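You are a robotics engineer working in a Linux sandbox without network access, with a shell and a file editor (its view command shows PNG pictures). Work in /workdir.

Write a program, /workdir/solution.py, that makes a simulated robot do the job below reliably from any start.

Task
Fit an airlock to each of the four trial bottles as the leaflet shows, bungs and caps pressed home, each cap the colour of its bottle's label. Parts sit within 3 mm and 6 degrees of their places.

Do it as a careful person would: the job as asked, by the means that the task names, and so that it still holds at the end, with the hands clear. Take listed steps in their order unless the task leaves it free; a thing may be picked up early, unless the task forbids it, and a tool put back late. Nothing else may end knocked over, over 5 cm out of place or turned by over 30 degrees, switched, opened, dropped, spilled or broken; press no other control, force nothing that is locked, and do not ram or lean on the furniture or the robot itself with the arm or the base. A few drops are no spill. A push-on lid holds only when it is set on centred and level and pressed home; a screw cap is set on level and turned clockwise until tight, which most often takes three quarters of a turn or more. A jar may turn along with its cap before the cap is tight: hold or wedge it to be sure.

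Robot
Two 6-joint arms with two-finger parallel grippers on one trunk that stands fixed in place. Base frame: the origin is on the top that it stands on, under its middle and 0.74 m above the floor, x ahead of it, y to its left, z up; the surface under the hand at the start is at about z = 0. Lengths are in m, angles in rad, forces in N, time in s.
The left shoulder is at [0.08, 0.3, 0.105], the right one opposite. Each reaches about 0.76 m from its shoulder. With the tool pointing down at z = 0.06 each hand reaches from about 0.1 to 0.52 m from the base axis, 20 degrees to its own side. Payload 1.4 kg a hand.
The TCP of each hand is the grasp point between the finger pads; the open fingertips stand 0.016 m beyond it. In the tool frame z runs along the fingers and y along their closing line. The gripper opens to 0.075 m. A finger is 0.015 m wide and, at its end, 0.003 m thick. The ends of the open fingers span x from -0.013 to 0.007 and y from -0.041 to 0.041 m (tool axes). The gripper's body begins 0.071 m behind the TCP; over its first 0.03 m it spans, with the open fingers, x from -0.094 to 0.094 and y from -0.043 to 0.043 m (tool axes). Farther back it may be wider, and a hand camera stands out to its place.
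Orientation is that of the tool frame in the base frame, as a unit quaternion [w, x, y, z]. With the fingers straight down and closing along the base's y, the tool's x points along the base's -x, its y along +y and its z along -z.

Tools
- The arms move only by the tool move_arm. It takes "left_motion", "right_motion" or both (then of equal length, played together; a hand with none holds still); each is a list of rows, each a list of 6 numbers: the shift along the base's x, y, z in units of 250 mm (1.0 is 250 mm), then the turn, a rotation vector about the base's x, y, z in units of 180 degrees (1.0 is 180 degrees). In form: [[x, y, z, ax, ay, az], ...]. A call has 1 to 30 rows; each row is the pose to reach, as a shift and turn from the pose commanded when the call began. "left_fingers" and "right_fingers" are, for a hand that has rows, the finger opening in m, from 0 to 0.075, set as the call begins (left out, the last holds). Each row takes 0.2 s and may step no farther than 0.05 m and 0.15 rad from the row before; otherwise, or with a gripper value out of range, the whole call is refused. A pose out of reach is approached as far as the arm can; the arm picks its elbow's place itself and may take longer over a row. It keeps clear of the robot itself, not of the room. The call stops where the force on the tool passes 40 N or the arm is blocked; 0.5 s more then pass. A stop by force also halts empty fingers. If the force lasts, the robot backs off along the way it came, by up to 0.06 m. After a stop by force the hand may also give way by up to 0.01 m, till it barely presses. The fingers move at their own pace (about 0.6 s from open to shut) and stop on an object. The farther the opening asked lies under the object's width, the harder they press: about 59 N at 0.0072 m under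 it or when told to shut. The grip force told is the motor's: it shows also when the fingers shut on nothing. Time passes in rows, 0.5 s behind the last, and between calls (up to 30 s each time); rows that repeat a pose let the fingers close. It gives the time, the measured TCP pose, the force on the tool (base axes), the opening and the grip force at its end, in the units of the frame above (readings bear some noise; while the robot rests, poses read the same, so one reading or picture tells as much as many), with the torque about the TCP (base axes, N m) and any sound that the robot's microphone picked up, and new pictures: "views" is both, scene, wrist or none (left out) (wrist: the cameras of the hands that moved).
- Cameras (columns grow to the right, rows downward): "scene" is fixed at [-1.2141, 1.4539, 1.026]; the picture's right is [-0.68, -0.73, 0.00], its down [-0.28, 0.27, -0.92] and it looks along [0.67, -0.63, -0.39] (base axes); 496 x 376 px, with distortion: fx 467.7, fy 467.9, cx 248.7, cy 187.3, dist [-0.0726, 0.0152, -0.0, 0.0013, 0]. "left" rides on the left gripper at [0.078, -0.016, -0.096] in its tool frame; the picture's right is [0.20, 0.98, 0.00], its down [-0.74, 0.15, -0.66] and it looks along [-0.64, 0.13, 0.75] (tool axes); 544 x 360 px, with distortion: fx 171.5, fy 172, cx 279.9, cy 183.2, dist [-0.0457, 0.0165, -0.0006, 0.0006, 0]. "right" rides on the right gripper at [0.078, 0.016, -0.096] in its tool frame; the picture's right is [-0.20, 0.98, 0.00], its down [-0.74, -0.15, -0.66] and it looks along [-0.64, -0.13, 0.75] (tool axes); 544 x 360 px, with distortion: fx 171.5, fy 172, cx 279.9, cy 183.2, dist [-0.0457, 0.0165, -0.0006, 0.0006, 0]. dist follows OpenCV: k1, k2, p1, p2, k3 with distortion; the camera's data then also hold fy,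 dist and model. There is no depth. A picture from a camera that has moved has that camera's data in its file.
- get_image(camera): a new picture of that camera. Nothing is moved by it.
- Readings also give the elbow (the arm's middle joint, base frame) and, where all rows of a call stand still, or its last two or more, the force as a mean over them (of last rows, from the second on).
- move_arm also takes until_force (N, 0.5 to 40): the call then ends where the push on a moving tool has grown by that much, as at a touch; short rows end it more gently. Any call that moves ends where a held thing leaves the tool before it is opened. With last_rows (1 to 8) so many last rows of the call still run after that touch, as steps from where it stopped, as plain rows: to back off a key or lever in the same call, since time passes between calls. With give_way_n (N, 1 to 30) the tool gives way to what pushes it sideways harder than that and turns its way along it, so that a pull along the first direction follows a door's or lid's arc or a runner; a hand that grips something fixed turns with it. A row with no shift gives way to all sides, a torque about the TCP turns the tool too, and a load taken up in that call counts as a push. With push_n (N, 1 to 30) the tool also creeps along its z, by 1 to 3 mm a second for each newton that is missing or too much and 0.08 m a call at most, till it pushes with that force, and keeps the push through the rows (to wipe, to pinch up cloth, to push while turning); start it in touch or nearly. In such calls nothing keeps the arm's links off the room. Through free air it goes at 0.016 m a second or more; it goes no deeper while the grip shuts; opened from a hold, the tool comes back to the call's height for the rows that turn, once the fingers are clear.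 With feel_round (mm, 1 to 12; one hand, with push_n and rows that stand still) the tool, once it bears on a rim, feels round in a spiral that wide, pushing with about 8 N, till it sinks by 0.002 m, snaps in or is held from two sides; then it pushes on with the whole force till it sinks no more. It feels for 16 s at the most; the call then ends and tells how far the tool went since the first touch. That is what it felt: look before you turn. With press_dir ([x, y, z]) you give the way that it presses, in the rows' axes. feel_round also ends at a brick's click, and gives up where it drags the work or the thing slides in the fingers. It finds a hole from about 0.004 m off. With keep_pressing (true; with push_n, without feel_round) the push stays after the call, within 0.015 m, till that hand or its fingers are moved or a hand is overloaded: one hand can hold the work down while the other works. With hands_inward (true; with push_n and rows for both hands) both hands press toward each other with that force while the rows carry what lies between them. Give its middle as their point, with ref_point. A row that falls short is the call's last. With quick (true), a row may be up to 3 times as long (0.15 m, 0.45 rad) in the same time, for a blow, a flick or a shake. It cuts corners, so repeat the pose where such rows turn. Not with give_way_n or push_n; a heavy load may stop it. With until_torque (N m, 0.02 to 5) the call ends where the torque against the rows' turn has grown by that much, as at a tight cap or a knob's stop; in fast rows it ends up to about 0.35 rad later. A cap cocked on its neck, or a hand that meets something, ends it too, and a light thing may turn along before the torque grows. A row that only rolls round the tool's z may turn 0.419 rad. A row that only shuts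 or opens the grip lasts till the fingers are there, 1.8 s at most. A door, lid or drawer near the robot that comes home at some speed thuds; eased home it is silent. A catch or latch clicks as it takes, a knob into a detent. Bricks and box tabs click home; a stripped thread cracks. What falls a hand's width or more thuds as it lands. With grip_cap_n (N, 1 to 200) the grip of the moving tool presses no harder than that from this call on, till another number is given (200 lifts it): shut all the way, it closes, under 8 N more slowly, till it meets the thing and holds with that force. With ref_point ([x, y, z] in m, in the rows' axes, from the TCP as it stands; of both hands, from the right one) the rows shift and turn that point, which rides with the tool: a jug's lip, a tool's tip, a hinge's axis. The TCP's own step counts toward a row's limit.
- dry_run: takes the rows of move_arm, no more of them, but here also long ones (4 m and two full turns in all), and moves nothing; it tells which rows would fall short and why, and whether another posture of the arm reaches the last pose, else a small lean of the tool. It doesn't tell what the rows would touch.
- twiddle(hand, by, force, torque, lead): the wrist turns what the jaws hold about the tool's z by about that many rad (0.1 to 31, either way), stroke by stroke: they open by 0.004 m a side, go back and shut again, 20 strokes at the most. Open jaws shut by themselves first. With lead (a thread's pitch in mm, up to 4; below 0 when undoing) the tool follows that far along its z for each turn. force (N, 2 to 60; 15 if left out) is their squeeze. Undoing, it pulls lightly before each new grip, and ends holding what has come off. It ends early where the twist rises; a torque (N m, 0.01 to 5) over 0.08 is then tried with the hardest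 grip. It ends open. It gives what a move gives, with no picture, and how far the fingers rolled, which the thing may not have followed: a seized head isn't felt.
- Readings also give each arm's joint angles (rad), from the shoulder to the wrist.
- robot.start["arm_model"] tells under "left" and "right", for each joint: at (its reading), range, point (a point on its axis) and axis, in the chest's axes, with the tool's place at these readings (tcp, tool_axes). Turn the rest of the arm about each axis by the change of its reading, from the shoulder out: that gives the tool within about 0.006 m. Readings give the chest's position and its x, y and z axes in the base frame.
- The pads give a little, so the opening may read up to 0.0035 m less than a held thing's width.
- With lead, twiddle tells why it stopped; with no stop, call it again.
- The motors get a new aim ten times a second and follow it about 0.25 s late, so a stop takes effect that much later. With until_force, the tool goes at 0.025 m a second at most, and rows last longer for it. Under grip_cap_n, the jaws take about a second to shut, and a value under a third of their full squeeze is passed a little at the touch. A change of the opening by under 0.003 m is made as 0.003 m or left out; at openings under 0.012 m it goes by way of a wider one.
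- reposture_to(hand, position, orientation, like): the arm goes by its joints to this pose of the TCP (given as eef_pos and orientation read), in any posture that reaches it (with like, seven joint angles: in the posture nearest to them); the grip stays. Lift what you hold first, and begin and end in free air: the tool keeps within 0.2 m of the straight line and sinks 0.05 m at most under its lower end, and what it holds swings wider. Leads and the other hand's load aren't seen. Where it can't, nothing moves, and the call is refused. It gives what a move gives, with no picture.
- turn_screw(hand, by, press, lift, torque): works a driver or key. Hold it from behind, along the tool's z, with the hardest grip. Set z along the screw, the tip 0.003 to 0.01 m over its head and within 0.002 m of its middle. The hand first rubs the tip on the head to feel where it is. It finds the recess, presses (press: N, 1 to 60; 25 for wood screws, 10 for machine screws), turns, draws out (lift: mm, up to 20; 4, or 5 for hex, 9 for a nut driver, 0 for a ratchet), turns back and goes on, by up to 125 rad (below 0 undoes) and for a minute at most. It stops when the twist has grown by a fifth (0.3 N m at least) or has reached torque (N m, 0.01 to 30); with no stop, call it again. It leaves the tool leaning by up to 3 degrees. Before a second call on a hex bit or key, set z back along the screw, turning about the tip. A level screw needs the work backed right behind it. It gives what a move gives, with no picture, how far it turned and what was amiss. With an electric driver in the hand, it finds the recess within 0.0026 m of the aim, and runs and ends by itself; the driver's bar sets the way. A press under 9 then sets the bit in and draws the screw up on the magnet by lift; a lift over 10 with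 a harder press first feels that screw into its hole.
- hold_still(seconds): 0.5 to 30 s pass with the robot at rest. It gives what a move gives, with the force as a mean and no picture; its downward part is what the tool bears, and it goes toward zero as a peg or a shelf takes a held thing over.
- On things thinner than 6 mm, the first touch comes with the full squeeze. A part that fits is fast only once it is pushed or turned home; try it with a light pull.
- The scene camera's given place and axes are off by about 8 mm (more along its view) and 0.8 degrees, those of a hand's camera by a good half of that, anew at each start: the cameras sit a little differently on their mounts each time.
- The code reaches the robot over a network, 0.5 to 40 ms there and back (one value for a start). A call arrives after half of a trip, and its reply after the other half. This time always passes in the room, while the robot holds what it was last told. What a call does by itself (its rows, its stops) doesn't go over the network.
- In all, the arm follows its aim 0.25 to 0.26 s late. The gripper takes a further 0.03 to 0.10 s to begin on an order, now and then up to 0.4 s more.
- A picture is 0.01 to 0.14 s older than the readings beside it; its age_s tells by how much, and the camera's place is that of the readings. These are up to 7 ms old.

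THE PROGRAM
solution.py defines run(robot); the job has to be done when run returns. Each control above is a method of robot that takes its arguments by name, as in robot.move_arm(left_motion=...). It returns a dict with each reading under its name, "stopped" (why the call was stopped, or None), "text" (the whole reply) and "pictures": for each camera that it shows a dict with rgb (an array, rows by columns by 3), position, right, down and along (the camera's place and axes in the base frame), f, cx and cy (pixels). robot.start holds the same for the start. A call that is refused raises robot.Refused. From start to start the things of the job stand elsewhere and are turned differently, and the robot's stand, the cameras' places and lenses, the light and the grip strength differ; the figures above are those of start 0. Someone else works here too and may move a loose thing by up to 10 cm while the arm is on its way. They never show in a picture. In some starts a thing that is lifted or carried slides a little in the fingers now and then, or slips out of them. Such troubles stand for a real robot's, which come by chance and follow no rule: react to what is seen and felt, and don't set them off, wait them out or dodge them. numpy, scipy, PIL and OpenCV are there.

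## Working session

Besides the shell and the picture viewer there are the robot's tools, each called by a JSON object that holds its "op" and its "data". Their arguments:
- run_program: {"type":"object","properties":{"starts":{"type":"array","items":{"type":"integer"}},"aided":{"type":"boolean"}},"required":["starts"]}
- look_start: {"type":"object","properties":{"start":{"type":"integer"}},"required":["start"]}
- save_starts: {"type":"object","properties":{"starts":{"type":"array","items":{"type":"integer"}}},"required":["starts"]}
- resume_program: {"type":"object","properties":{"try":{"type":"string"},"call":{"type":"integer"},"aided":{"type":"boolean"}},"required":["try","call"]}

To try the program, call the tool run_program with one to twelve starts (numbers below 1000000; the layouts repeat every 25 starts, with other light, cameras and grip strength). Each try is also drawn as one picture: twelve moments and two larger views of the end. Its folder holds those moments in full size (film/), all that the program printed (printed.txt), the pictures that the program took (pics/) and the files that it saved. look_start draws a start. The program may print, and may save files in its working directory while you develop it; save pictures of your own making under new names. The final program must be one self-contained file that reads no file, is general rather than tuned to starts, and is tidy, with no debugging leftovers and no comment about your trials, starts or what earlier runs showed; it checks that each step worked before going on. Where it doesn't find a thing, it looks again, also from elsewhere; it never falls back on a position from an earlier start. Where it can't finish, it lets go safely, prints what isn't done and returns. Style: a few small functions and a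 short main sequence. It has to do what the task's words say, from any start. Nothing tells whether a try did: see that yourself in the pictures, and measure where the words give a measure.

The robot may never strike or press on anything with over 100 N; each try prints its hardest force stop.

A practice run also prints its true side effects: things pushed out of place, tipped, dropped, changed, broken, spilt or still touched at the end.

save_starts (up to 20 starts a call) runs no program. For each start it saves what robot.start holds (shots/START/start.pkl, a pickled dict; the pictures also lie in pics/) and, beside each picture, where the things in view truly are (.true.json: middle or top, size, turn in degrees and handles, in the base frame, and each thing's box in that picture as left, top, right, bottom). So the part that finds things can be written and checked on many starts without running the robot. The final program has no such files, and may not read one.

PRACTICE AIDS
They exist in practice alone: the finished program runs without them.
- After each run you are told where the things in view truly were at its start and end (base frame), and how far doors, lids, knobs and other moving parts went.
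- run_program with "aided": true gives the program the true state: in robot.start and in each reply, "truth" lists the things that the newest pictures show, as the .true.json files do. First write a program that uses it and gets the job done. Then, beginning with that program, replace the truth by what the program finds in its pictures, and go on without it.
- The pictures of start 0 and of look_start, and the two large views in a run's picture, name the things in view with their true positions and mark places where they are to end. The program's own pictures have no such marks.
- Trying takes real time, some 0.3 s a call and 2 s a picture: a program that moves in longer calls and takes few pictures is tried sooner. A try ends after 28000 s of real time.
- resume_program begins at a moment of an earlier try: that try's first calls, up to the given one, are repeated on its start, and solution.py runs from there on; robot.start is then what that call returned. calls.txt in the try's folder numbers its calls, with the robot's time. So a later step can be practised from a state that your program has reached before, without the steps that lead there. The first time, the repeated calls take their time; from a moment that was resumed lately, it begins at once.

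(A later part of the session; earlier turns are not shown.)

```bash
cd /workdir && dev/build.sh && md5sum solution.py final_v11.py && cat src/i_bench.py src/j_skills.py
```

```text
cb4077659a2c782701ff46405ee28e76  solution.py
cb4077659a2c782701ff46405ee28e76  final_v11.py
# ---------------------------------------------------------------------------- the bench

SEARCH_PLACES = [np.array([x, y, 0.02]) for x in (-0.19, 0.08) for y in (-0.42, -0.26, -0.09, 0.09, 0.26, 0.42)]
ROUND_ABOUT = 0.012 * np.vstack([np.zeros(3), np.eye(3), -np.eye(3)])


class Bench:
    """What is known of the arms, the furniture and the parts."""

    def __init__(self, robot):
        self.arms = left, right = Arm(robot, "left"), Arm(robot, "right")
        left.other, right.other = right, left
        self.fixtures, self.loose, self.fitted, self.not_there = list(FURNITURE), [], [], []
        self.backdrops = [WALLS]    # what pale parts are hard to make out against
        self.strictness = 1.0       # lowered whenever a whole search fails

    def survey(self):
        """Calibrate both arms and find the parts. Returns the colours of the labels."""
        views = [view for arm in self.arms for view in self.take_bearings(arm)]
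        self.backdrops.append(find_leaflet(views, Scene(FURNITURE)))
        self.fixtures.append(self.backdrops[-1])
        for _ in range(2):
            self.find_missing(views)
        return read_labels(views, Scene(FURNITURE))

    def take_bearings(self, arm):
        views, scene = look_round(arm), Scene(FURNITURE)
        arm.model.find_board(views)
        arm.model.fit(views, [MAT, RACK, BLOCK], scene, [28, 22, 16, 12], keep=False)
        arm.model.fit(views, LANDMARKS, scene, [9, 6, 4, 3, 2, 2])
        arm.table_colour = table_colour(views, scene)
        for view in views:
            view.table_colour = arm.table_colour
        foot = arm.model.foot[:3, 3] * [1, 1, 0]
        self.fixtures.append(Thing(cone(0, 0.15, 0.055) + box(0.045, 0.105, 0, 0.025), frame(foot)))
        self.fixtures.append(Thing(cone(0, 0.9, 0.04), frame(foot - arm.foot)))
        return views

    def things(self, *but):
        """All that stands on the table."""
        return self.fixtures + [part for part in self.loose + self.fitted if part not in but]

    def around(self, arm, *but):
        """All that an arm has to keep clear of."""
        return self.things(*but) + [arm.other.as_thing()]

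    def landmarks(self):
        return LANDMARKS + [part for part in self.fitted if part.kind in (BUNG, BODY)]

    def fitted_at(self, place):
        """The parts that are fitted to the bottle under a place, by kind."""
        return {part.kind: part for part in self.fitted if length((part.place - place)[:2]) < 0.02}

    def missing(self):
        wanted = list(ALL_PARTS)
        for part in self.loose + self.fitted + [arm.load for arm in self.arms if arm.load]:
            wanted.remove((part.kind, part.colour))
        return wanted

    def find_missing(self, views):
        found = find_parts(self.missing(), views, self.things() + self.not_there, 0.33 * self.strictness)
        for part in found:
            if part.kind is CUP:
                part.sure = turn_closed_end_up(part, views, Scene(self.things())) > 1 and part.axis[2] > 0.9
        self.loose += found

    def search(self, near):
        """Look over the table, from a place outward, until no part is missing."""
        views = []
        for place in [near] + sorted(SEARCH_PLACES, key=lambda place: length(place - near)):
            if not self.missing():
                return
            views += self.look_at(place, UP, 0.22)
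            if len(views) > 1:
                self.find_missing(views)
        self.not_there, self.strictness = [], max(0.85 * self.strictness, 0.6)

    def go(self, arm, joints):
        """Bring the arm to these joint angles, after the other arm has made way if it must."""
        if joint_slack(joints) < -0.03:
            raise Trouble(f"the {arm.side} arm cannot reach that far")
        line = np.linspace(arm.joints, joints, 12)[1:]
        crowded = arm.clearance(line, Scene([arm.other.as_thing()])).min() < 0.015
        stops = [] if crowded else route(arm, joints, Scene(self.around(arm)))
        if not stops:
            self.park(arm.other)
            stops = route(arm, joints, Scene(self.around(arm)))
        if not stops:
            raise arm.held_up(joints, "there is no free way")
        follow(arm, stops)

    def park(self, arm):
        follow(arm, route(arm, posture(arm, REST), Scene(self.around(arm))))

    def back_off(self, arm):
        """Draw the hand out straight: upward with a load, else on the line that gets it clear soonest."""
        tool, share = arm.tool, np.linspace(0, 1, 5)[:, None]
        ways = np.vstack([UP] if arm.load else [share * UP - (1 - share) * tool[:3, 2], tool[:3, 0], tool[:3, 0] + UP])
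        lines = shifted(tool, unit(ways)[:, None] * np.arange(0, 0.08, 0.005)[:, None])
        joints = arm.model.joints(lines)
        room = arm.clearance(joints, Scene(self.around(arm)))
        room = np.where(joint_slack(joints) > 0, room.clip(None, 0.019), -0.02)
        best = np.argmax(room.sum(1) + 10 * room[:, 1:9].min(1))
        if room[best].argmax():
            arm.glide(lines[best, room[best].argmax()])

    def look(self, arm):
        view = arm.look()
        held = [part for each in self.arms for part in each.held()]
        arm.model.fit([view], self.landmarks(), Scene(self.around(arm) + held), [4, 3, 2, 2])
        return view

    def viewpoint(self, arm, place, axis, distance, subject, earlier):
        """A merit and joint angles for a clear view of a place: slanting down, about along the axis,
        and from another side than the earlier views.
        """
        ways, rolls = unit(RANDOM.normal(0, 1, (8000, 3)) + UP), RANDOM.uniform(-np.pi, np.pi, (8000, 1))
        cameras = frame_along(place + ways * distance * RANDOM.uniform(0.9, 1.7, (8000, 1)), -ways)
        cameras[:, :3, :3] @= turn(rolls * UP) @ turn([-0.45, 0, 0])
        joints = np.vstack([arm.joints, arm.model.joints(cameras @ inverse(arm.model.mount))])
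        joints = joints[arm.readiness(joints) > 0.5]
        cameras = arm.model.camera(joints)
        sight, travel = cameras[:, :3, 3] - place, length(joints - arm.joints)
        aside = unit(carry(inverse(cameras), place[None])[:, 0]) - [0, -0.435, 0.9]
        merit = (ramp(length(aside * [0.5, 1, 1]), 0.22, 0.12)
                 * ramp(np.abs(unit(sight) @ axis), 0.1, 0.75) * ramp(np.abs(unit(sight)[:, 2] - 0.6), 0.6, 0.15)
                 * ramp(np.abs(length(sight) - distance), 0.35, 0.02) * ramp(travel, 12, 0))
        for view in earlier:
            merit *= 0.1 + 0.9 * ramp(length(unit(sight) - unit(view.eye - place)), 0.15, 0.8)
        best, screens = np.argsort(-merit)[:600], Scene(self.around(arm, subject))
        scene = Scene(self.around(arm) + [Thing(arm.other.as_thing().shape, frame(-LIFT * UP))])
        merit = merit[best] * ramp(arm.clearance(joints[best], scene), 0.02, 0.03)
        merit *= np.mean([~screens.hides(point, cameras[best, :3, 3]) for point in place + ROUND_ABOUT], 0) ** 2
        merit *= 1 - 0.6 * Scene(self.backdrops).hides(place, place - sight[best] * place[2] / sight[best, 2:])
        return merit.max(), joints[best[merit.argmax()]]

    def nearer_first(self, place):
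        return sorted(self.arms, key=lambda arm: length(arm.model.foot[:3, 3] - place))

    def look_at(self, place, axis, distance, subject=None, earlier=()):
        """A picture of a place by the nearer empty hand that can get a good one, if any can."""
        for arm, avoided in itertools.product(self.nearer_first(place), (earlier, earlier, ())):
            merit, joints = (0, None) if arm.load else self.viewpoint(arm, place, axis, distance, subject, avoided)
            if merit > 0.04:
                with suppress(Trouble):
                    follow(arm, route(arm, joints, Scene(self.around(arm))))
                    return [self.look(arm)]
        return []
# ---------------------------------------------------------------------------- taking and putting down

SLIDE = np.array([0.004, 0.0012, 0.004, 0.07, 0.025, 0.07])     # how a part may lie off in the fingers
SWIVEL = SLIDE * [1, 1, 1, 1, 6, 1]                             # and how, once it has swivelled
FLEX = 0.0003                                                   # how far the links give, in m per N
HOPS = np.vstack([np.zeros(3), turn(np.radians([120, 300, 60, 240, 180, 0])[:, None] * UP)[:, 0]])
JIGGLE = np.array([[0.005 * np.cos(0.8 * i) * (i < 10), 0.005 * np.sin(0.8 * i) * (i < 10), -0.002 * min(i, 4)]
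                   for i in range(12)])


def without_spin(old, new):
    """The new pose of a round part, turned about its axis to lie nearest to the old one."""
    angle = np.arccos(np.clip(old[:3, 2] @ new[:3, 2], -1, 1))
    about = unit(np.cross(old[:3, 2], new[:3, 2]) + 1e-7 * old[:3, 0])
    return nudged(old, np.r_[new[:3, 3] - old[:3, 3], angle * about])


def poses_near(pose):
    return nudged(pose, RANDOM.normal(0, 1, (16, 49, 6)) * [[[0.005, 0.005, 0, t, t, 0.15]] for t in [0, 0.2] * 8])


def examine(bench, part, views):
    """Find out afresh how a loose part lies, adding views from other sides until that is clear."""
    old, scene = part.pose, Scene(bench.things(part))
    poses = np.concatenate([poses_near(old), rough_poses(part.kind, part.kind.bulk(old))])
    for _ in range(4):
        views = views + bench.look_at(part.place, part.axis if part.kind is CUP else UP, 0.15, part, views)
        if len(views) < 2:
            continue
        if refine(part, poses, views, scene, tether=5) < 0.27 * bench.strictness:
            bench.loose.remove(part)
            bench.not_there.append(Thing(part.shape, old))
            raise Trouble(f"the {part.kind.name} is not where it was seen", old[:3, 3])
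        if part.kind is not CUP or turn_closed_end_up(part, views, scene) > 0.6:
            break
    part.pose, part.sure = without_spin(old, part.pose), True


def look_closely(bench, part, view):
    """Measure a loose part anew. Returns whether it lies just where it was thought to."""
    old, others = part.pose, bench.things(part)
    rival = refine(copy(part), rough_poses(part.kind, part.kind.bulk(old)), [view], Scene(others), tether=10)
    if refine(part, poses_near(old), [view], Scene(others), tether=10) > max(0.4, rival - 0.025):
        snap_to_edges(part, view, others)
        part.pose = without_spin(old, part.pose)
    else:
        part.pose = old
        examine(bench, part, [view])
    return length(part.place - old[:3, 3]) < 0.006 and part.axis @ old[:3, 2] > 0.985


def take(bench, move):
    """Pick the part up. Returns False, with nothing touched, if a close look calls for a new plan."""
    arm, part = move.arm, move.part
    if not part.sure:
        examine(bench, part, [])
        return False
    above = arm.model.joints(shifted(part.pose @ move.grasp, LIFT * UP))
    arm.set_fingers(2 * (move.radius + ROOM))
    bench.go(arm, above)
    if not look_closely(bench, part, bench.look(arm)):
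        return False
    tool = part.pose @ move.grasp
    if length(arm.joints - above) > 0.15:
        bench.go(arm, above)
    arm.glide(shifted(tool, 0.004 * UP))
    if arm.tool[2, 3] > tool[2, 3] + 0.012:
        bench.loose.remove(part)
        raise arm.held_up(arm.joints, "the fingers came down on something")
    arm.settle(tool, tolerance=0.001)
    bench.loose.remove(part)
    arm.grab(part, move.radius)
    if not arm.holds():
        raise Trouble(f"the fingers did not get the {part.kind.name}")
    arm.glide(shifted(arm.tool, LIFT * UP))
    return True


def easiest(bench, arm, goals, force=0, rises=(0,)):
    """Of these goals for the held part, turned any way about its axis and raised if need be, the easiest to reach."""
    goals = (goals[..., None, :, :] @ frame(np.zeros(3), turn(YAWS[:, None] * UP))).reshape(-1, 4, 4)
    for raised in (shifted(goals, rise * UP) for rise in rises):
        ease = comfort(arm, raised @ inverse(arm.grip), arm.radius, Scene(bench.things()), force)
        if ease.any():
            return raised[ease.argmax()]
    raise Trouble(f"the {arm.load.kind.name} lies badly in the fingers")


def let_go(bench, arm, pose, parts):
    arm.set_fingers(2 * (arm.radius + ROOM))
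    arm.load.pose = pose
    parts.append(arm.load)
    arm.load = None
    arm.glide(shifted(arm.tool, 0.015 * UP))
    bench.back_off(arm)


def set_down(bench, arm, goals):
    goal = easiest(bench, arm, goals, rises=(0, 0.004, 0.01, 0.025))
    bench.go(arm, arm.tool_joints(shifted(goal, LIFT * UP)))
    arm.glide(goal @ inverse(arm.grip), pace=0.008)
    arm.load.sure = arm.load.kind in (CUP, CAP)
    let_go(bench, arm, goal, bench.loose)


# ---------------------------------------------------------------------------- fitting


def rough_grip(arm, tool, views, slide):
    """The grip that fits the views best, should the part have slid or swivelled between the fingers."""
    slides = np.mgrid[-2:2.1:0.33, 0:1, -2:2.1:0.33, 0:1, -3:3.1:0.3, 0:1].reshape(6, -1).T
    grips = nudged(arm.grip, slides * slide)
    scores = edge_match(arm.load, tool @ grips, views)
    return grips[np.argmax(scores - 0.025 * length(slides))]


def fit_grip(bench, arm, tool, views, slide):
    """Fit the grip to the views, together with how far each camera strays from where it is thought to be.

    Returns how well it fits, the grip, and the tool's true pose.
    """
    part, axes, pick = arm.load, np.kron(np.eye(2), tool[:3, :3]), np.eye(len(views) + 1)
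    part.pose, views = tool @ rough_grip(arm, tool, views, slide), [copy(view) for view in views]
    poses, pivot, state = np.array([each.pose for each in [part] + views]), frame(part.place), np.zeros((len(pick), 6))
    trust = block_diag(axes @ np.diag(slide ** -2) @ axes.T, *[np.diag(STRAY ** -2)] * len(views))
    for reach in (6, 4, 3, 2, 2):
        scene, weight, pull = Scene(bench.things() + [part]), trust, -trust @ state.ravel()
        for view, own in zip(views, pick[1:]):
            for things, mix in ((bench.landmarks(), -own), ([part], pick[0] + pick[1] - own)):
                more = softened(*edge_evidence(view, things, scene, reach, pivot[:3, 3]), PLAY / 2)
                weight, pull = weight + np.kron(np.outer(mix, mix), more[0]), pull + np.kron(mix, more[1])
        state += np.linalg.solve(weight, pull).reshape(-1, 6)
        slid, *strays = nudged(pivot, state) @ inverse(pivot)
        for each, pose in zip([part] + views, ([strays[0] @ slid] + strays) @ poses):
            each.pose = pose
    grip = without_spin(arm.grip, inverse(tool) @ slid @ poses[0])
    return sum(share_on_edges(view, [part], scene) for view in views), grip, strays[0] @ tool


def find_in_hand(bench, arm, views):
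    """Measure the grip in the holding hand's view and others. A swivel is believed only where they show it clearly.

    Returns how well the part fits the views, and the motion from where the hand is thought to be to where it is.
    """
    views[0].pose, scene = arm.tool @ arm.model.mount, Scene(bench.things() + arm.held())
    for view in views:
        lock_on(view, bench.landmarks(), scene)
    tool = views[0].pose @ inverse(arm.model.mount)
    for view in views[1:]:
        arm.blank_out(view, tool)
    plain, swivelled = (fit_grip(bench, arm, tool, views, slide) for slide in (SLIDE, SWIVEL))
    score, arm.grip, tool = swivelled if swivelled[0] > plain[0] + 0.15 else plain
    return score / len(views), tool @ inverse(arm.tool)


def over_rim(arm, goal):
    """The goal; for a cup, which falls the last of its way, at the height where the fingertips just clear the body."""
    tips = carry(goal @ inverse(arm.grip), FINGERTIP)[:, 2].min()
    return shifted(goal, (MOUTH_HEIGHT + 0.0028 - tips) * UP) if arm.load.kind is CUP else goal


def line_up(bench, arm, goal):
    """Hold the part over the goal and look at it with both hands. Returns the goal as this arm has to aim for it."""
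    kind, from_aside = arm.load.kind, []
    for attempt in range(5):
        goal, tip, axis = easiest(bench, arm, over_rim(arm, goal), kind.push), arm.tip(), arm.grip[:3, 2]
        bench.go(arm, arm.tool_joints(shifted(goal, (kind.entry + 0.018) * UP)))
        arm.settle(shifted(goal @ inverse(arm.grip), (kind.entry + 0.009) * UP), tip, tolerance=0.002)
        from_aside = bench.look_at(carry(arm.tool, tip[None])[0], arm.tool[:3, 1], 0.15, earlier=from_aside)
        if not from_aside and attempt < 2:
            arm.shunned.append(arm.joints)
            continue
        score, stray = find_in_hand(bench, arm, [bench.look(arm)] + from_aside)
        if score > 0.3 * bench.strictness and length(arm.tip() - tip) < 0.006 and arm.grip[:3, 2] @ axis > 0.995:
            return inverse(stray) @ over_rim(arm, goal)
    raise Trouble(f"the {kind.name} does not lie in the fingers as it should")


def slide_in(arm, goal):
    """Lower the part to the goal, jiggling a bung or body that sticks. If it stands on a rim, lift it and say so."""
    kind, tool = arm.load.kind, goal @ inverse(arm.grip)
    arm.settle(shifted(tool, (kind.entry + 0.004) * UP), arm.tip())
    clear = shifted(arm.aim, 0.008 * UP)
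    first = shifted(arm.tool, (tool[2, 3] + max(kind.entry - 0.014, 0.001) - arm.tool[2, 3]) * UP)
    for aim, allowed in ((first, kind.entry - 0.006), (shifted(tool, 0.001 * UP), kind.slack)):
        arm.glide(aim, pace=0.0025 if kind is CAP else 0.006)
        if kind in (BUNG, BODY) and arm.held()[0].place[2] > goal[2, 3] + allowed:
            arm.move(shifted(arm.aim, JIGGLE))
        if arm.held()[0].place[2] > goal[2, 3] + allowed:
            arm.move_by(step_between(arm.aim, clear), pace=0.006)
            return False
    return True


def press_home(arm, goal):
    """Press ever harder until the part snaps in, or a body is down, then let the arm unbend.

    Returns whether it is home.
    """
    start, point, kind = arm.aim, arm.held()[0].place, arm.load.kind
    for force in np.arange(10, 1.4 * kind.push, 5):
        able = "snap" in arm.heard or arm.press(joints_for(start), point, force)
        height = arm.held()[0].place[2] + FLEX * force
        home = "snap" in arm.heard or kind is BODY and height < goal[2, 3] + 0.003
        if home or not able:
            break
    arm.press(joints_for(shifted(start, min(height - point[2], 0) * UP)), point, 0)
    return home


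def grip_anew(arm, goal):
    """Let a part settle in its seat and take a fresh hold of it, with the fingertips well above the seat's rim."""
    part, arm.load = arm.load, None
    arm.set_fingers(2 * arm.radius + ROOM)
    part.pose = goal
    rise = goal[2, 3] + part.kind.grips[0, 0] + 0.001 - carry(arm.tool, FINGERTIP)[:, 2].min()
    arm.settle(shifted(arm.tool, rise * UP), tolerance=0.001)
    arm.grab(part, arm.radius)


def drop_in(arm, goal):
    """Centre a cup and let it fall. Returns whether it has gone down, so that the fingers now close on nothing."""
    arm.settle(goal @ inverse(arm.grip), arm.tip(), tolerance=0.0004)
    cup, arm.load = arm.held()[0], None
    arm.set_fingers(2 * arm.radius + 0.003)
    arm.glide(shifted(arm.tool, 0.006 * UP))
    arm.grab(cup, arm.radius)
    return not arm.holds()


def bring_home(arm, goal):
    """Drop a cup in; press the other parts, with a fresh hold if need be. Returns whether it worked."""
    if arm.load.kind is CUP:
        return drop_in(arm, goal)
    if press_home(arm, goal):
        return True
    grip_anew(arm, goal)
    return press_home(arm, goal)


def insert(bench, arm, goal):
    """Fit the held part. A cup that does not go down, or a cap that does not even go in, must be upside down."""
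    kind, went_in = arm.load.kind, False
    for hops in (HOPS[:1], HOPS, 1.5 * HOPS):
        aim, arm.heard = line_up(bench, arm, goal), ""
        if any(slide_in(arm, shifted(aim, kind.hop * hop)) for hop in hops):
            if bring_home(arm, aim):
                return let_go(bench, arm, goal, bench.fitted)
            bench.back_off(arm)
            went_in = True
    if kind is CUP or kind is CAP and not went_in:
        arm.grip = arm.grip @ frame(np.zeros(3), turn([np.pi, 0, 0]))
    raise Trouble(f"the {kind.name} does not go home")
```

```bash
cd /workdir && cat src/e_arms.py src/l_main.py src/k_checks.py
```

```text
# ---------------------------------------------------------------------------- the arms

WIDE_OPEN = 0.075
FINGER = np.array([[7, 0, 11], [-6, 0, 11], [7, 3, 11], [-6, 3, 11], [7, 0, -80], [7, 28, -62], [7, 28, -82],
                   [-58, 0, -40], [-90, 0, -60], [-90, 28, -80]]) / 1000
PALM = np.array([[x, y, z] for x in (-94, 7) for y in (-46, 46) for z in (-66, -140)]) / 1000

# Balls (x, y, z, radius) that cover a finger, the rest of the hand, and the upper arm, forearm and wrist.
FINGER_BALLS = np.array([[4, 1, 11, 3], [-4, 1, 11, 3], [2, 3, 2, 5], [-9, 3, 1, 5], [0, 6, -11, 7], [-17, 6, -12, 7],
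                         [-3, 9, -26, 11], [-28, 8, -27, 11], [-8, 14, -48, 17], [-44, 14, -52, 18],
                         [-76, 14, -69, 20], [-8, 14, -72, 18]]) / 1000
HAND_BALLS = np.array([[-18, 24, -82, 27], [-18, -24, -82, 27], [-68, 24, -82, 29], [-68, -24, -82, 29],
                       [-44, 0, -120, 37], [-44, 0, -166, 38], [5, 0, -124, 11], [30, 0, -121, 12],
                       [55, 0, -118, 17]]) / 1000
LINK_BALLS = {1: np.array([[0, 0, 190, 45], [0, 0, 264, 58]]) / 1000,
              2: np.array([[-50, 0, 50, 50], [-60, 0, 100, 40], [-60, 0, 150, 40], [-60, 0, 200, 40]]) / 1000,
              3: np.array([[0, 0, 0, 47], [-66, 0, 74, 44], [-40, 0, 30, 38]]) / 1000}
CAMERA_BALL = np.array([0, 0, -0.018, 0.021])
STIFFNESS = np.array([70, 70, 70, 9, 9, 9])     # of the joints, in N m per rad
BACKLASH = np.array([0.0017, 0, 0, 0, 0, 0])    # how far a joint that bears no weight trails its motor
FOOT = Scene([Thing(cone(0, 0.118, 0.056) + box(0.038, 0.101, 0, 0.06), np.eye(4))])
UPPER_ARM = Scene([Thing(cone(0, 0.264, 0.033), np.eye(4))])


class Trouble(Exception):
    """A step did not go as planned, near this place."""

    def __init__(self, what, place=BLOCK.place):
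        super().__init__(what)
        self.place = place


def eased(count):
    share = np.arange(1, count + 1) / count
    return share * share * (3 - 2 * share)


def as_far_as(path, row, short):
    """The aim on a path of rows at which the robot stopped, given how far short of which row that was."""
    step = step_between(path[row - 1], path[row])
    return nudged(path[row - 1], step * ramp(short, length(step[:3]) + 1e-6, 0))


class Arm:
    """One arm: its readings, what it holds, and its moves, all in true poses in the board's frame."""

    def __init__(self, robot, side):
        self.robot, self.side, self.other, self.table_colour = robot, side, None, None
        self.shunned = []       # joint angles that have lately not done for the arm
        self.knocks = 0         # how often it has run into something
        self.load, self.grip, self.radius, self.heard = None, None, 0, ""
        self.foot = np.array([*robot.start["arm_model"][side]["point"][0][:2], 0])
        self.joints = np.zeros(6)
        self.take(robot.start)
        self.aim = self.reading
        picture = robot.start["pictures"][side]
        axes = Rotation.from_matrix(np.transpose([picture[k] for k in ("right", "down", "along")])).as_matrix()
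        self.model = Calibration(frame(self.foot), inverse(self.reading) @ frame(picture["position"] - self.foot, axes))

    def take(self, reply):
        rotation = Rotation.from_quat(np.roll(reply[self.side + "_orientation"], -1)).as_matrix()
        self.reading = frame(np.array(reply[self.side + "_eef_pos"]) - self.foot, rotation)
        motors, self.opening = joints_for(self.reading), reply[self.side + "_gripper_width"]
        self.joints = self.joints.clip(motors - BACKLASH, motors + BACKLASH)

    @property
    def tool(self):
        return self.model.tool(self.joints)

    def send(self, aims, fingers=None, **options):
        """Play aims, given as the arm would read them. Returns why it stopped, if it did."""
        if fingers is not None:
            options[self.side + "_fingers"] = float(np.clip(fingers, 0, WIDE_OPEN))
        for first in range(0, len(aims), 30):
            path = np.array([self.aim, *aims[first:first + 30]])
            rows = step_between(self.aim, path[1:]) / np.repeat([0.25, np.pi], 3)
            try:
                reply = self.robot.move_arm(**{self.side + "_motion": rows.tolist()}, **options)
            except self.robot.Refused as refusal:
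                return str(refusal)
            self.take(reply)
            self.other.take(reply)
            self.aim, self.heard = path[-1], self.heard + str(reply.get("heard", ""))
            if reply["stopped"]:
                self.aim = self.reading
                self.knocks += "left the tool" not in reply["stopped"]
                return reply["stopped"]
            if short := re.search(r"out of reach.*?row (\d+): (.*?); short by ([\d.]+) m", reply["text"]):
                self.aim = as_far_as(path, int(short[1]), float(short[3]))
                return short[2]
            if self.load and fingers is None and not self.holds():
                return f"the {self.load.kind.name} has slipped"

    def swing(self, joints, **options):
        """Go straight in joint space."""
        start = joints_for(self.aim)
        samples = tool_at(start + np.linspace(0, 1, 21)[:, None] * (joints - start))
        steps = step_between(samples[:-1], samples[1:])
        count = int(30 * max(length(steps[:, :3]).max() / 0.04, length(steps[:, 3:]).max() / 0.13)) + 1
        aims = tool_at(start + np.append(eased(count), 1)[:, None] * (joints - start))
        stopped = self.send(aims, **options)
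        miss = step_between(self.aim, self.reading)
        self.aim = nudged(self.aim, 0.5 * miss)
        if stopped or length(miss[:3]) > 0.02 or length(miss[3:]) > 0.1:
            self.aim = self.reading
            raise self.held_up(joints, stopped or "it fell short")

    def move(self, aims):
        stopped = self.send(aims)
        if stopped:
            raise self.held_up(self.joints, stopped)

    def held_up(self, joints, why):
        """The trouble to report. The posture is shunned from now on, unless it is only that the load slipped."""
        if not self.load or self.holds():
            self.shunned.append(joints)
        return Trouble(f"the {self.side} arm was held up: {why}", self.tool[:3, 3])

    def step_to(self, tool):
        joints = self.model.joints(tool)
        if joint_slack(joints) < -0.03:
            raise Trouble(f"the {self.side} arm cannot reach that far")
        return step_between(tool_at(self.joints), tool_at(joints))

    def move_by(self, step, pace=0.012):
        count = int(1.5 * max(length(step[:3]) / pace, length(step[3:]) / 0.1)) + 1
        self.move(nudged(self.aim, np.append(eased(count), 1)[:, None] * step))

    def glide(self, tool, pace=0.012):
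        """Go straight to a pose nearby, making up for what the arm misses its aim by at present."""
        self.move_by(self.step_to(tool), pace)

    def settle(self, tool, point=np.zeros(3), tolerance=0.0005):
        """Bring a point of the hand right over its place. Friction repeats itself if the hand comes from above."""
        for attempt in range(14):
            miss = carry(tool, point[None])[0] - carry(self.tool, point[None])[0]
            if attempt and length(miss * [1, 1, 0.4]) < tolerance * (1 + 0.06 * attempt):
                return
            step = self.step_to(tool if attempt < 2 else shifted(self.tool, miss.clip(-0.002, 0.002)))
            aim = nudged(self.aim, step * (0.7 if attempt else 1))
            self.move(shifted(aim, np.array([[0.005], [0.005], [0.0025], [0], [0]]) * UP))

    def bent(self, joints, point, force):
        """The aim that makes the soft joints, at these angles, press the point straight down."""
        links = self.model.links(joints)[..., :6, :, :]
        axes = (links[..., :3, :3] @ AXES[..., None])[..., 0]
        return joints - force * np.cross(axes, point[..., None, :] - links[..., :3, 3])[..., 2] / STIFFNESS

    def press(self, joints, point, force):
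        """Returns whether the arm could build up the force."""
        start, end = joints_for(self.aim), self.bent(joints, point, force)
        count = int(np.abs(end - start).max() / 0.03) + 2
        return not self.send(tool_at(start + np.append(eased(count), 1)[:, None] * (end - start)))

    def set_fingers(self, opening, **options):
        self.send([self.aim] * 2, opening, **options)

    def grab(self, part, radius):
        """Close the fingers on a part where it has this radius."""
        self.send([self.aim] * 7, fingers=0, grip_cap_n=part.kind.squeeze)
        self.load, self.grip, self.radius = part, inverse(self.tool) @ part.pose, radius
        self.grip[1, 3] = 0

    def holds(self):
        return -0.009 < self.opening - 2 * self.radius < 0.004 and self.opening > 0.003

    def tip(self):
        """The held part's lower end, in the tool's frame."""
        return self.grip[:3, 3] - self.load.kind.half_length * self.grip[:3, 2]

    def tool_joints(self, pose):
        """The joint angles that bring the held part to a pose."""
        return self.model.joints(pose @ inverse(self.grip))

    def look(self):
        picture = self.robot.get_image(camera=self.side)["pictures"][self.side]
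        view = View(picture, self.joints, self.model.camera(self.joints), self.table_colour)
        self.blank_out(view, self.tool)
        return view

    def blank_out(self, view, tool):
        """Mark what this hand, at that pose, covers in a view."""
        for corners in (PALM, *((FINGER + [0, self.opening / 2, 0]) * [1, side, 1] for side in (1, -1))):
            hull = cv2.convexHull(view.project(carry(tool, corners)).round().astype(np.int32))
            cv2.fillConvexPoly(view.free, hull, 0)
            cv2.polylines(view.free, [hull], True, 0, 4)

    def held(self):
        """The part in the fingers, if any, at its present pose."""
        if self.load:
            self.load.pose = self.tool @ self.grip
        return [self.load] if self.load else []

    def balls(self, links, opening):
        """Centres and radii of balls that cover the arm, given the frames of its links."""
        finger = FINGER_BALLS + [0, opening / 2, 0, 0]
        camera = np.append(carry(self.model.mount, CAMERA_BALL[None, :3]), CAMERA_BALL[3])
        hand = np.vstack([finger, finger * [1, -1, 1, 1], HAND_BALLS, camera])
        groups = {**LINK_BALLS, 6: hand}
        centres = np.concatenate([carry(links[..., i, :, :], group[:, :3]) for i, group in groups.items()], -2)
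        return centres, np.concatenate([group[:, 3] for group in groups.values()])

    def readiness(self, joints):
        """From 0 to 1: how far joint angles are from the arm's limits, from those that it shuns,
        and from a stretched elbow or a wrist bent far aside, where its readings are least true.
        """
        apart = length(joints[..., None, :] - np.reshape(self.shunned, (-1, 6))).min(-1, initial=1)
        accuracy = ramp(joints[..., 2], 0.45, 0.95) * ramp(np.abs(joints[..., 4]), 1.55, 0.85)
        return ramp(joint_slack(joints), 0.03, 0.2) * ramp(apart, 0.1, 0.5) * accuracy

    def own_room(self, joints, opening):
        """How far the wrist and the hand keep from this arm's foot and upper arm, as the robot reckons it."""
        links, first = link_frames(joints), len(LINK_BALLS[1]) + len(LINK_BALLS[2])
        centres, radii = self.balls(links, opening)
        centres, radii = centres[..., first:, :], radii[first:]
        beside_arm = carry(inverse(links[..., 1, :, :]), centres)
        return np.minimum(FOOT.gaps(centres, radii), UPPER_ARM.gaps(beside_arm, radii)).min(-1)

    def clearance(self, joints, scene):
        """The least distance of the arm and its load from the scene and from the arm itself."""
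        gaps = scene.gaps(*self.balls(self.model.links(joints), self.opening)).min(-1)
        gaps = np.minimum(gaps, self.own_room(joints, self.opening) + 0.008)
        if self.load:
            balls, poses = self.load.kind.balls, self.model.tool(joints) @ self.grip
            gaps = np.minimum(gaps, scene.gaps(carry(poses, balls[:, :3]), balls[:, 3]).min(-1))
        return gaps

    def as_thing(self):
        centres, radii = self.balls(self.model.links(self.joints), self.opening)
        return Thing(Shape(np.c_[centres, np.outer(radii, [1, 1, 0.85]), np.ones(len(radii))], []), np.eye(4))
# ---------------------------------------------------------------------------- the job


def in_seat(part):
    beside, above = length((part.place - NECKS)[:, :2]).min(), part.place[2] - NECKS[0, 2] - part.kind.seat
    return beside < 0.01 and -0.02 < above < part.kind.entry - 0.005


def empty_hands(bench):
    """Get both hands clear and empty; what sticks in its seat stays there. Returns a part that has slipped out."""
    lost = None
    for arm in bench.arms:
        if arm.load and not arm.holds():
            lost = arm.held()[0]
            arm.set_fingers(2 * (arm.radius + ROOM))
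            arm.load = None
        bench.back_off(arm)
        if arm.load and in_seat(arm.held()[0]):
            let_go(bench, arm, arm.load.pose, bench.fitted)
    for arm in bench.arms:
        if arm.load:
            bench.park(arm.other)
            set_down(bench, arm, spare_poses(bench, arm.held()[0]))
    return lost


def recover(bench, near):
    """Empty the hands and find all parts again. A cup that slipped out over a body may have fallen into place."""
    lost = empty_hands(bench)
    if lost:
        near, stack = lost.place, bench.fitted_at(lost.place)
        if lost.kind is CUP and list(stack) == [BUNG, BODY] and cup_offset(bench, stack[BODY]) is not None:
            lost.pose = shifted(stack[BUNG].pose, CUP.seat * UP)
            bench.fitted.append(lost)
    bench.search(near * [1, 1, 0] + 0.045 * UP)


def fetch(bench, colour, goal):
    """Fit a part of this colour at the goal, or else make one move toward that."""
    parts = [part for part in bench.loose if part.colour == colour]
    if not parts:
        raise Trouble("the next part is nowhere in sight")
    move = plan(bench, parts, goal)
    if take(bench, move):
        if move.goal is goal:
            insert(bench, move.arm, goal)
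        else:
            set_down(bench, move.arm, move.goal)


def fit(bench, kind, colour, neck):
    """Fit one part at a neck and check it, trying again after any trouble. Returns whether it is there."""
    goal, near = frame(neck + kind.seat * UP), None
    for arm in bench.arms:
        arm.shunned.clear()
    for _ in range(18):
        if sum(arm.knocks for arm in bench.arms) > 4:
            break
        try:
            if near is not None:
                recover(bench, near)
            stack, near = bench.fitted_at(neck), None
            if kind not in stack:
                fetch(bench, colour, goal)
                continue
            if kind is BODY:
                confirm(bench, stack[BODY])
            if kind is CUP:
                centre_cup(bench, stack[BODY])
            break
        except Trouble as trouble:
            print(trouble)
            near = trouble.place
    return kind in bench.fitted_at(neck)


def clear_off(bench):
    """Put down whatever is still held and take both hands away."""
    for arm in bench.arms * 3:
        with suppress(Trouble):
            empty_hands(bench)
            bench.park(arm)


def run(robot):
    bench = Bench(robot)
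    labels, undone = bench.survey(), {}
    bench.search(BLOCK.place + 0.05 * UP)
    for kind in (BUNG, BODY, CUP, CAP):
        for neck, label in reversed(list(zip(NECKS, labels))):
            if label not in undone and not fit(bench, kind, label if kind is CAP else kind.name, neck):
                undone[label] = kind.name
    clear_off(bench)
    for label, name in undone.items():
        print(f"Not done: the {label} bottle's airlock, from its {name} on.")
# ---------------------------------------------------------------------------- checking what is fitted

FLICK_PITCHES = np.radians([-40, -30, 30, 40, 50, 60, 70, 80])
FLICK_GAIN = 0.0005     # how far a cup slides with each flick of its body


def confirm(bench, part):
    """Look whether a fitted part stands at its place, from elsewhere too if need be."""
    views = []
    for axis in np.eye(3)[[2, 1, 0, 2]]:
        for view in bench.look_at(part.place, axis, 0.18, part, views):
            views.append(view)
            lock_on(view, LANDMARKS, Scene(bench.things()))
            if match(part, part.pose[None], [view], [1])[0] > 0.18:
                return
    bench.fitted.remove(part)
    raise Trouble(f"the {part.kind.name} has not stayed in its place", part.place)


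def cup_offset(bench, body):
    """How far off the axis a cup stands in a fitted body; None if no cup shows in it."""
    mouth, views, best, clearest = body.place + BODY.half_length * UP, [], None, 0.42
    marks = [bench.fitted_at(mouth)[BUNG], body]
    bench.park(bench.nearer_first(mouth)[1])
    for _ in range(4):
        for view in bench.look_at(mouth - CUP_DEPTH * UP, UP, 0.13, body, views):
            views.append(view)
            view = aligned(view, marks, Scene(bench.things()), (3, 2, 2), mouth, np.repeat([0.002, 0.003], 3))
            offset, clarity = cup_in_mouth(view, mouth)
            if clarity > clearest:
                best, clearest = offset, clarity
        if clearest > 0.6:
            break
    return best


def astride(bench, body, way):
    """The arm and tool pose that best put a fingertip on each side of a body's rim, closing along a given way."""
    tools = frame(np.zeros(3), hand_rotation(YAWS, FLICK_PITCHES[:, None])).reshape(-1, 4, 4)
    tips = carry(tools, FINGERTIP)
    lowest = tips[np.arange(len(tips)), tips[..., 2].argmin(1)]
    tools = shifted(tools, body.place + (BODY.half_length - 0.004) * UP - lowest)
    scene = Scene(bench.things(*bench.fitted_at(body.place).values()))
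    merits = np.array([comfort(arm, tools, BODY.radius, scene) * (tools[:, :3, 1] @ way) ** 8 for arm in bench.arms])
    if not merits.any():
        raise Trouble("neither hand can get at the body")
    side, best = np.unravel_index(merits.argmax(), merits.shape)
    return bench.arms[side], tools[best]


def flick(bench, body, offset):
    """Tip a body, within its play, toward its cup's side and let it spring back, so that the cup slides inward."""
    arm, tool = astride(bench, body, unit(offset))
    way = tool[:3, 1] * np.sign(tool[:3, 1] @ offset)
    arm.set_fingers(2 * (BODY.radius + ROOM))
    bench.go(arm, arm.model.joints(shifted(tool, 0.03 * UP)))
    for _ in range(min(round(length(offset) / FLICK_GAIN) - 1, 4)):
        arm.settle(shifted(tool, 0.008 * UP), tolerance=0.002)
        arm.settle(tool, tolerance=0.001)
        for _ in range(2):
            arm.glide(shifted(tool, (ROOM + 0.0035) * way), pace=0.004)
        arm.move([shifted(arm.aim, 0.015 * UP)] * 2)
    bench.back_off(arm)


def centre_cup(bench, body):
    """Measure the cup in a body and flick it toward the middle until it stands near enough."""
    for _ in range(5):
        offset = cup_offset(bench, body)
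        if offset is None or length(offset) < 0.001:
            return
        flick(bench, body, offset)
```

```bash
cd /workdir && ls runs/055_start620 && sed -n 68,135p runs/055_start620/calls.txt | awk '{printf "%s:%s:%s  ", $1,$2,substr($4,1,3)}' && echo && cat runs/055_start620/printed.txt && cat runs/056_start620/printed.txt runs/057_start620/printed.txt runs/058_start620/printed.txt | cut -c1-400; ls dev
```

```text
calls.txt
film
film.png
pics
printed.txt
solution.py
68:138.6:get  69:140.6:mov  70:142.2:mov  71:143.7:mov  72:146.8:mov  73:148.7:mov  74:151.2:mov  75:155.5:mov  76:157.0:mov  77:162.3:mov  78:162.3:get  79:162.4:get  80:164.7:mov  81:166.2:mov  82:167.7:mov  83:170.0:mov  84:170.9:mov  85:172.4:mov  86:173.8:mov  87:175.5:mov  88:176.6:mov  89:177.8:mov  90:178.9:mov  91:180.8:mov  92:185.9:mov  93:185.9:get  94:187.9:mov  95:189.4:mov  96:192.4:mov  97:194.3:mov  98:198.7:mov  99:200.5:mov  100:202.5:mov  101:204.2:mov  102:204.2:get  103:204.3:get  104:206.7:mov  105:208.3:mov  106:209.8:mov  107:211.3:mov  108:212.8:mov  109:214.6:mov  110:215.5:mov  111:216.8:mov  112:218.0:mov  113:219.7:mov  114:220.8:mov  115:221.9:mov  116:223.3:mov  117:224.8:mov  118:227.3:mov  119:229.2:mov  120:229.2:get  121:231.2:mov  122:232.8:mov  123:235.7:mov  124:237.6:mov  125:242.2:mov  126:243.9:mov  127:245.4:mov  128:251.6:mov  129:256.4:mov  130:256.4:get  131:256.5:get  132:259.1:mov  133:260.6:mov  134:262.1:mov  135:263.6:mov  
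the bung is not where it was seen
the bung lies badly in the fingers
{'eef_pos': [0.3073, 0.2263, 0.1775], 'orientation': [-0.107, 0.889, 0.267, 0.355], 'gripper_width': 0.0321, 'wrist_force': [3.7, 0.7, 1.7]} None None
{'bored bung': ([0.304, 0.22, 0.156], 28, 90.0), 'yeast trial stand': ([0.299, 0.099, 0.078], 0, -91.0)}
{'eef_pos': [0.3005, 0.2254, 0.1937], 'orientation': [-0.094, 0.902, 0.267, 0.326], 'gripper_width': 0.0325, 'wrist_force': [0.8, 0.8, 1.5]} None None
{'bored bung': ([0.299, 0.22, 0.17], 6, 81.0)}
{'eef_pos': [0.2985, 0.141, 0.1888], 'orientation': [0.249, -0.113, 0.962, 0.021], 'gripper_width': 0.0296, 'wrist_force': [1.3, 0.2, 1.7]} None None
([0.298, 0.139, 0.168], 1, -80.0) ([0.297, -0.021, 0.146], 0, -44.0) ([0.299, 0.059, 0.146], 0, 90.0) ([0.299, 0.099, 0.078], 0, -91.0)
board0.py
boxpnp.py
build.sh
e1.py
e10.py
e11.py
e12.py
e2.py
e20.py
e21.py
e22.py
e3.py
e4.py
e5.py
e6.py
e7.py
e8.py
e9.py
e_collar.py
e_empty.py
e_flick.py
e_flick2.py
e_settle.py
edge.py
eh.py
exp_base.py
fake.py
geo.py
kin.py
lib.py
probe.py
probe2.py
sub.py
sum.py
tail_log.py
trace.py
view.py
```

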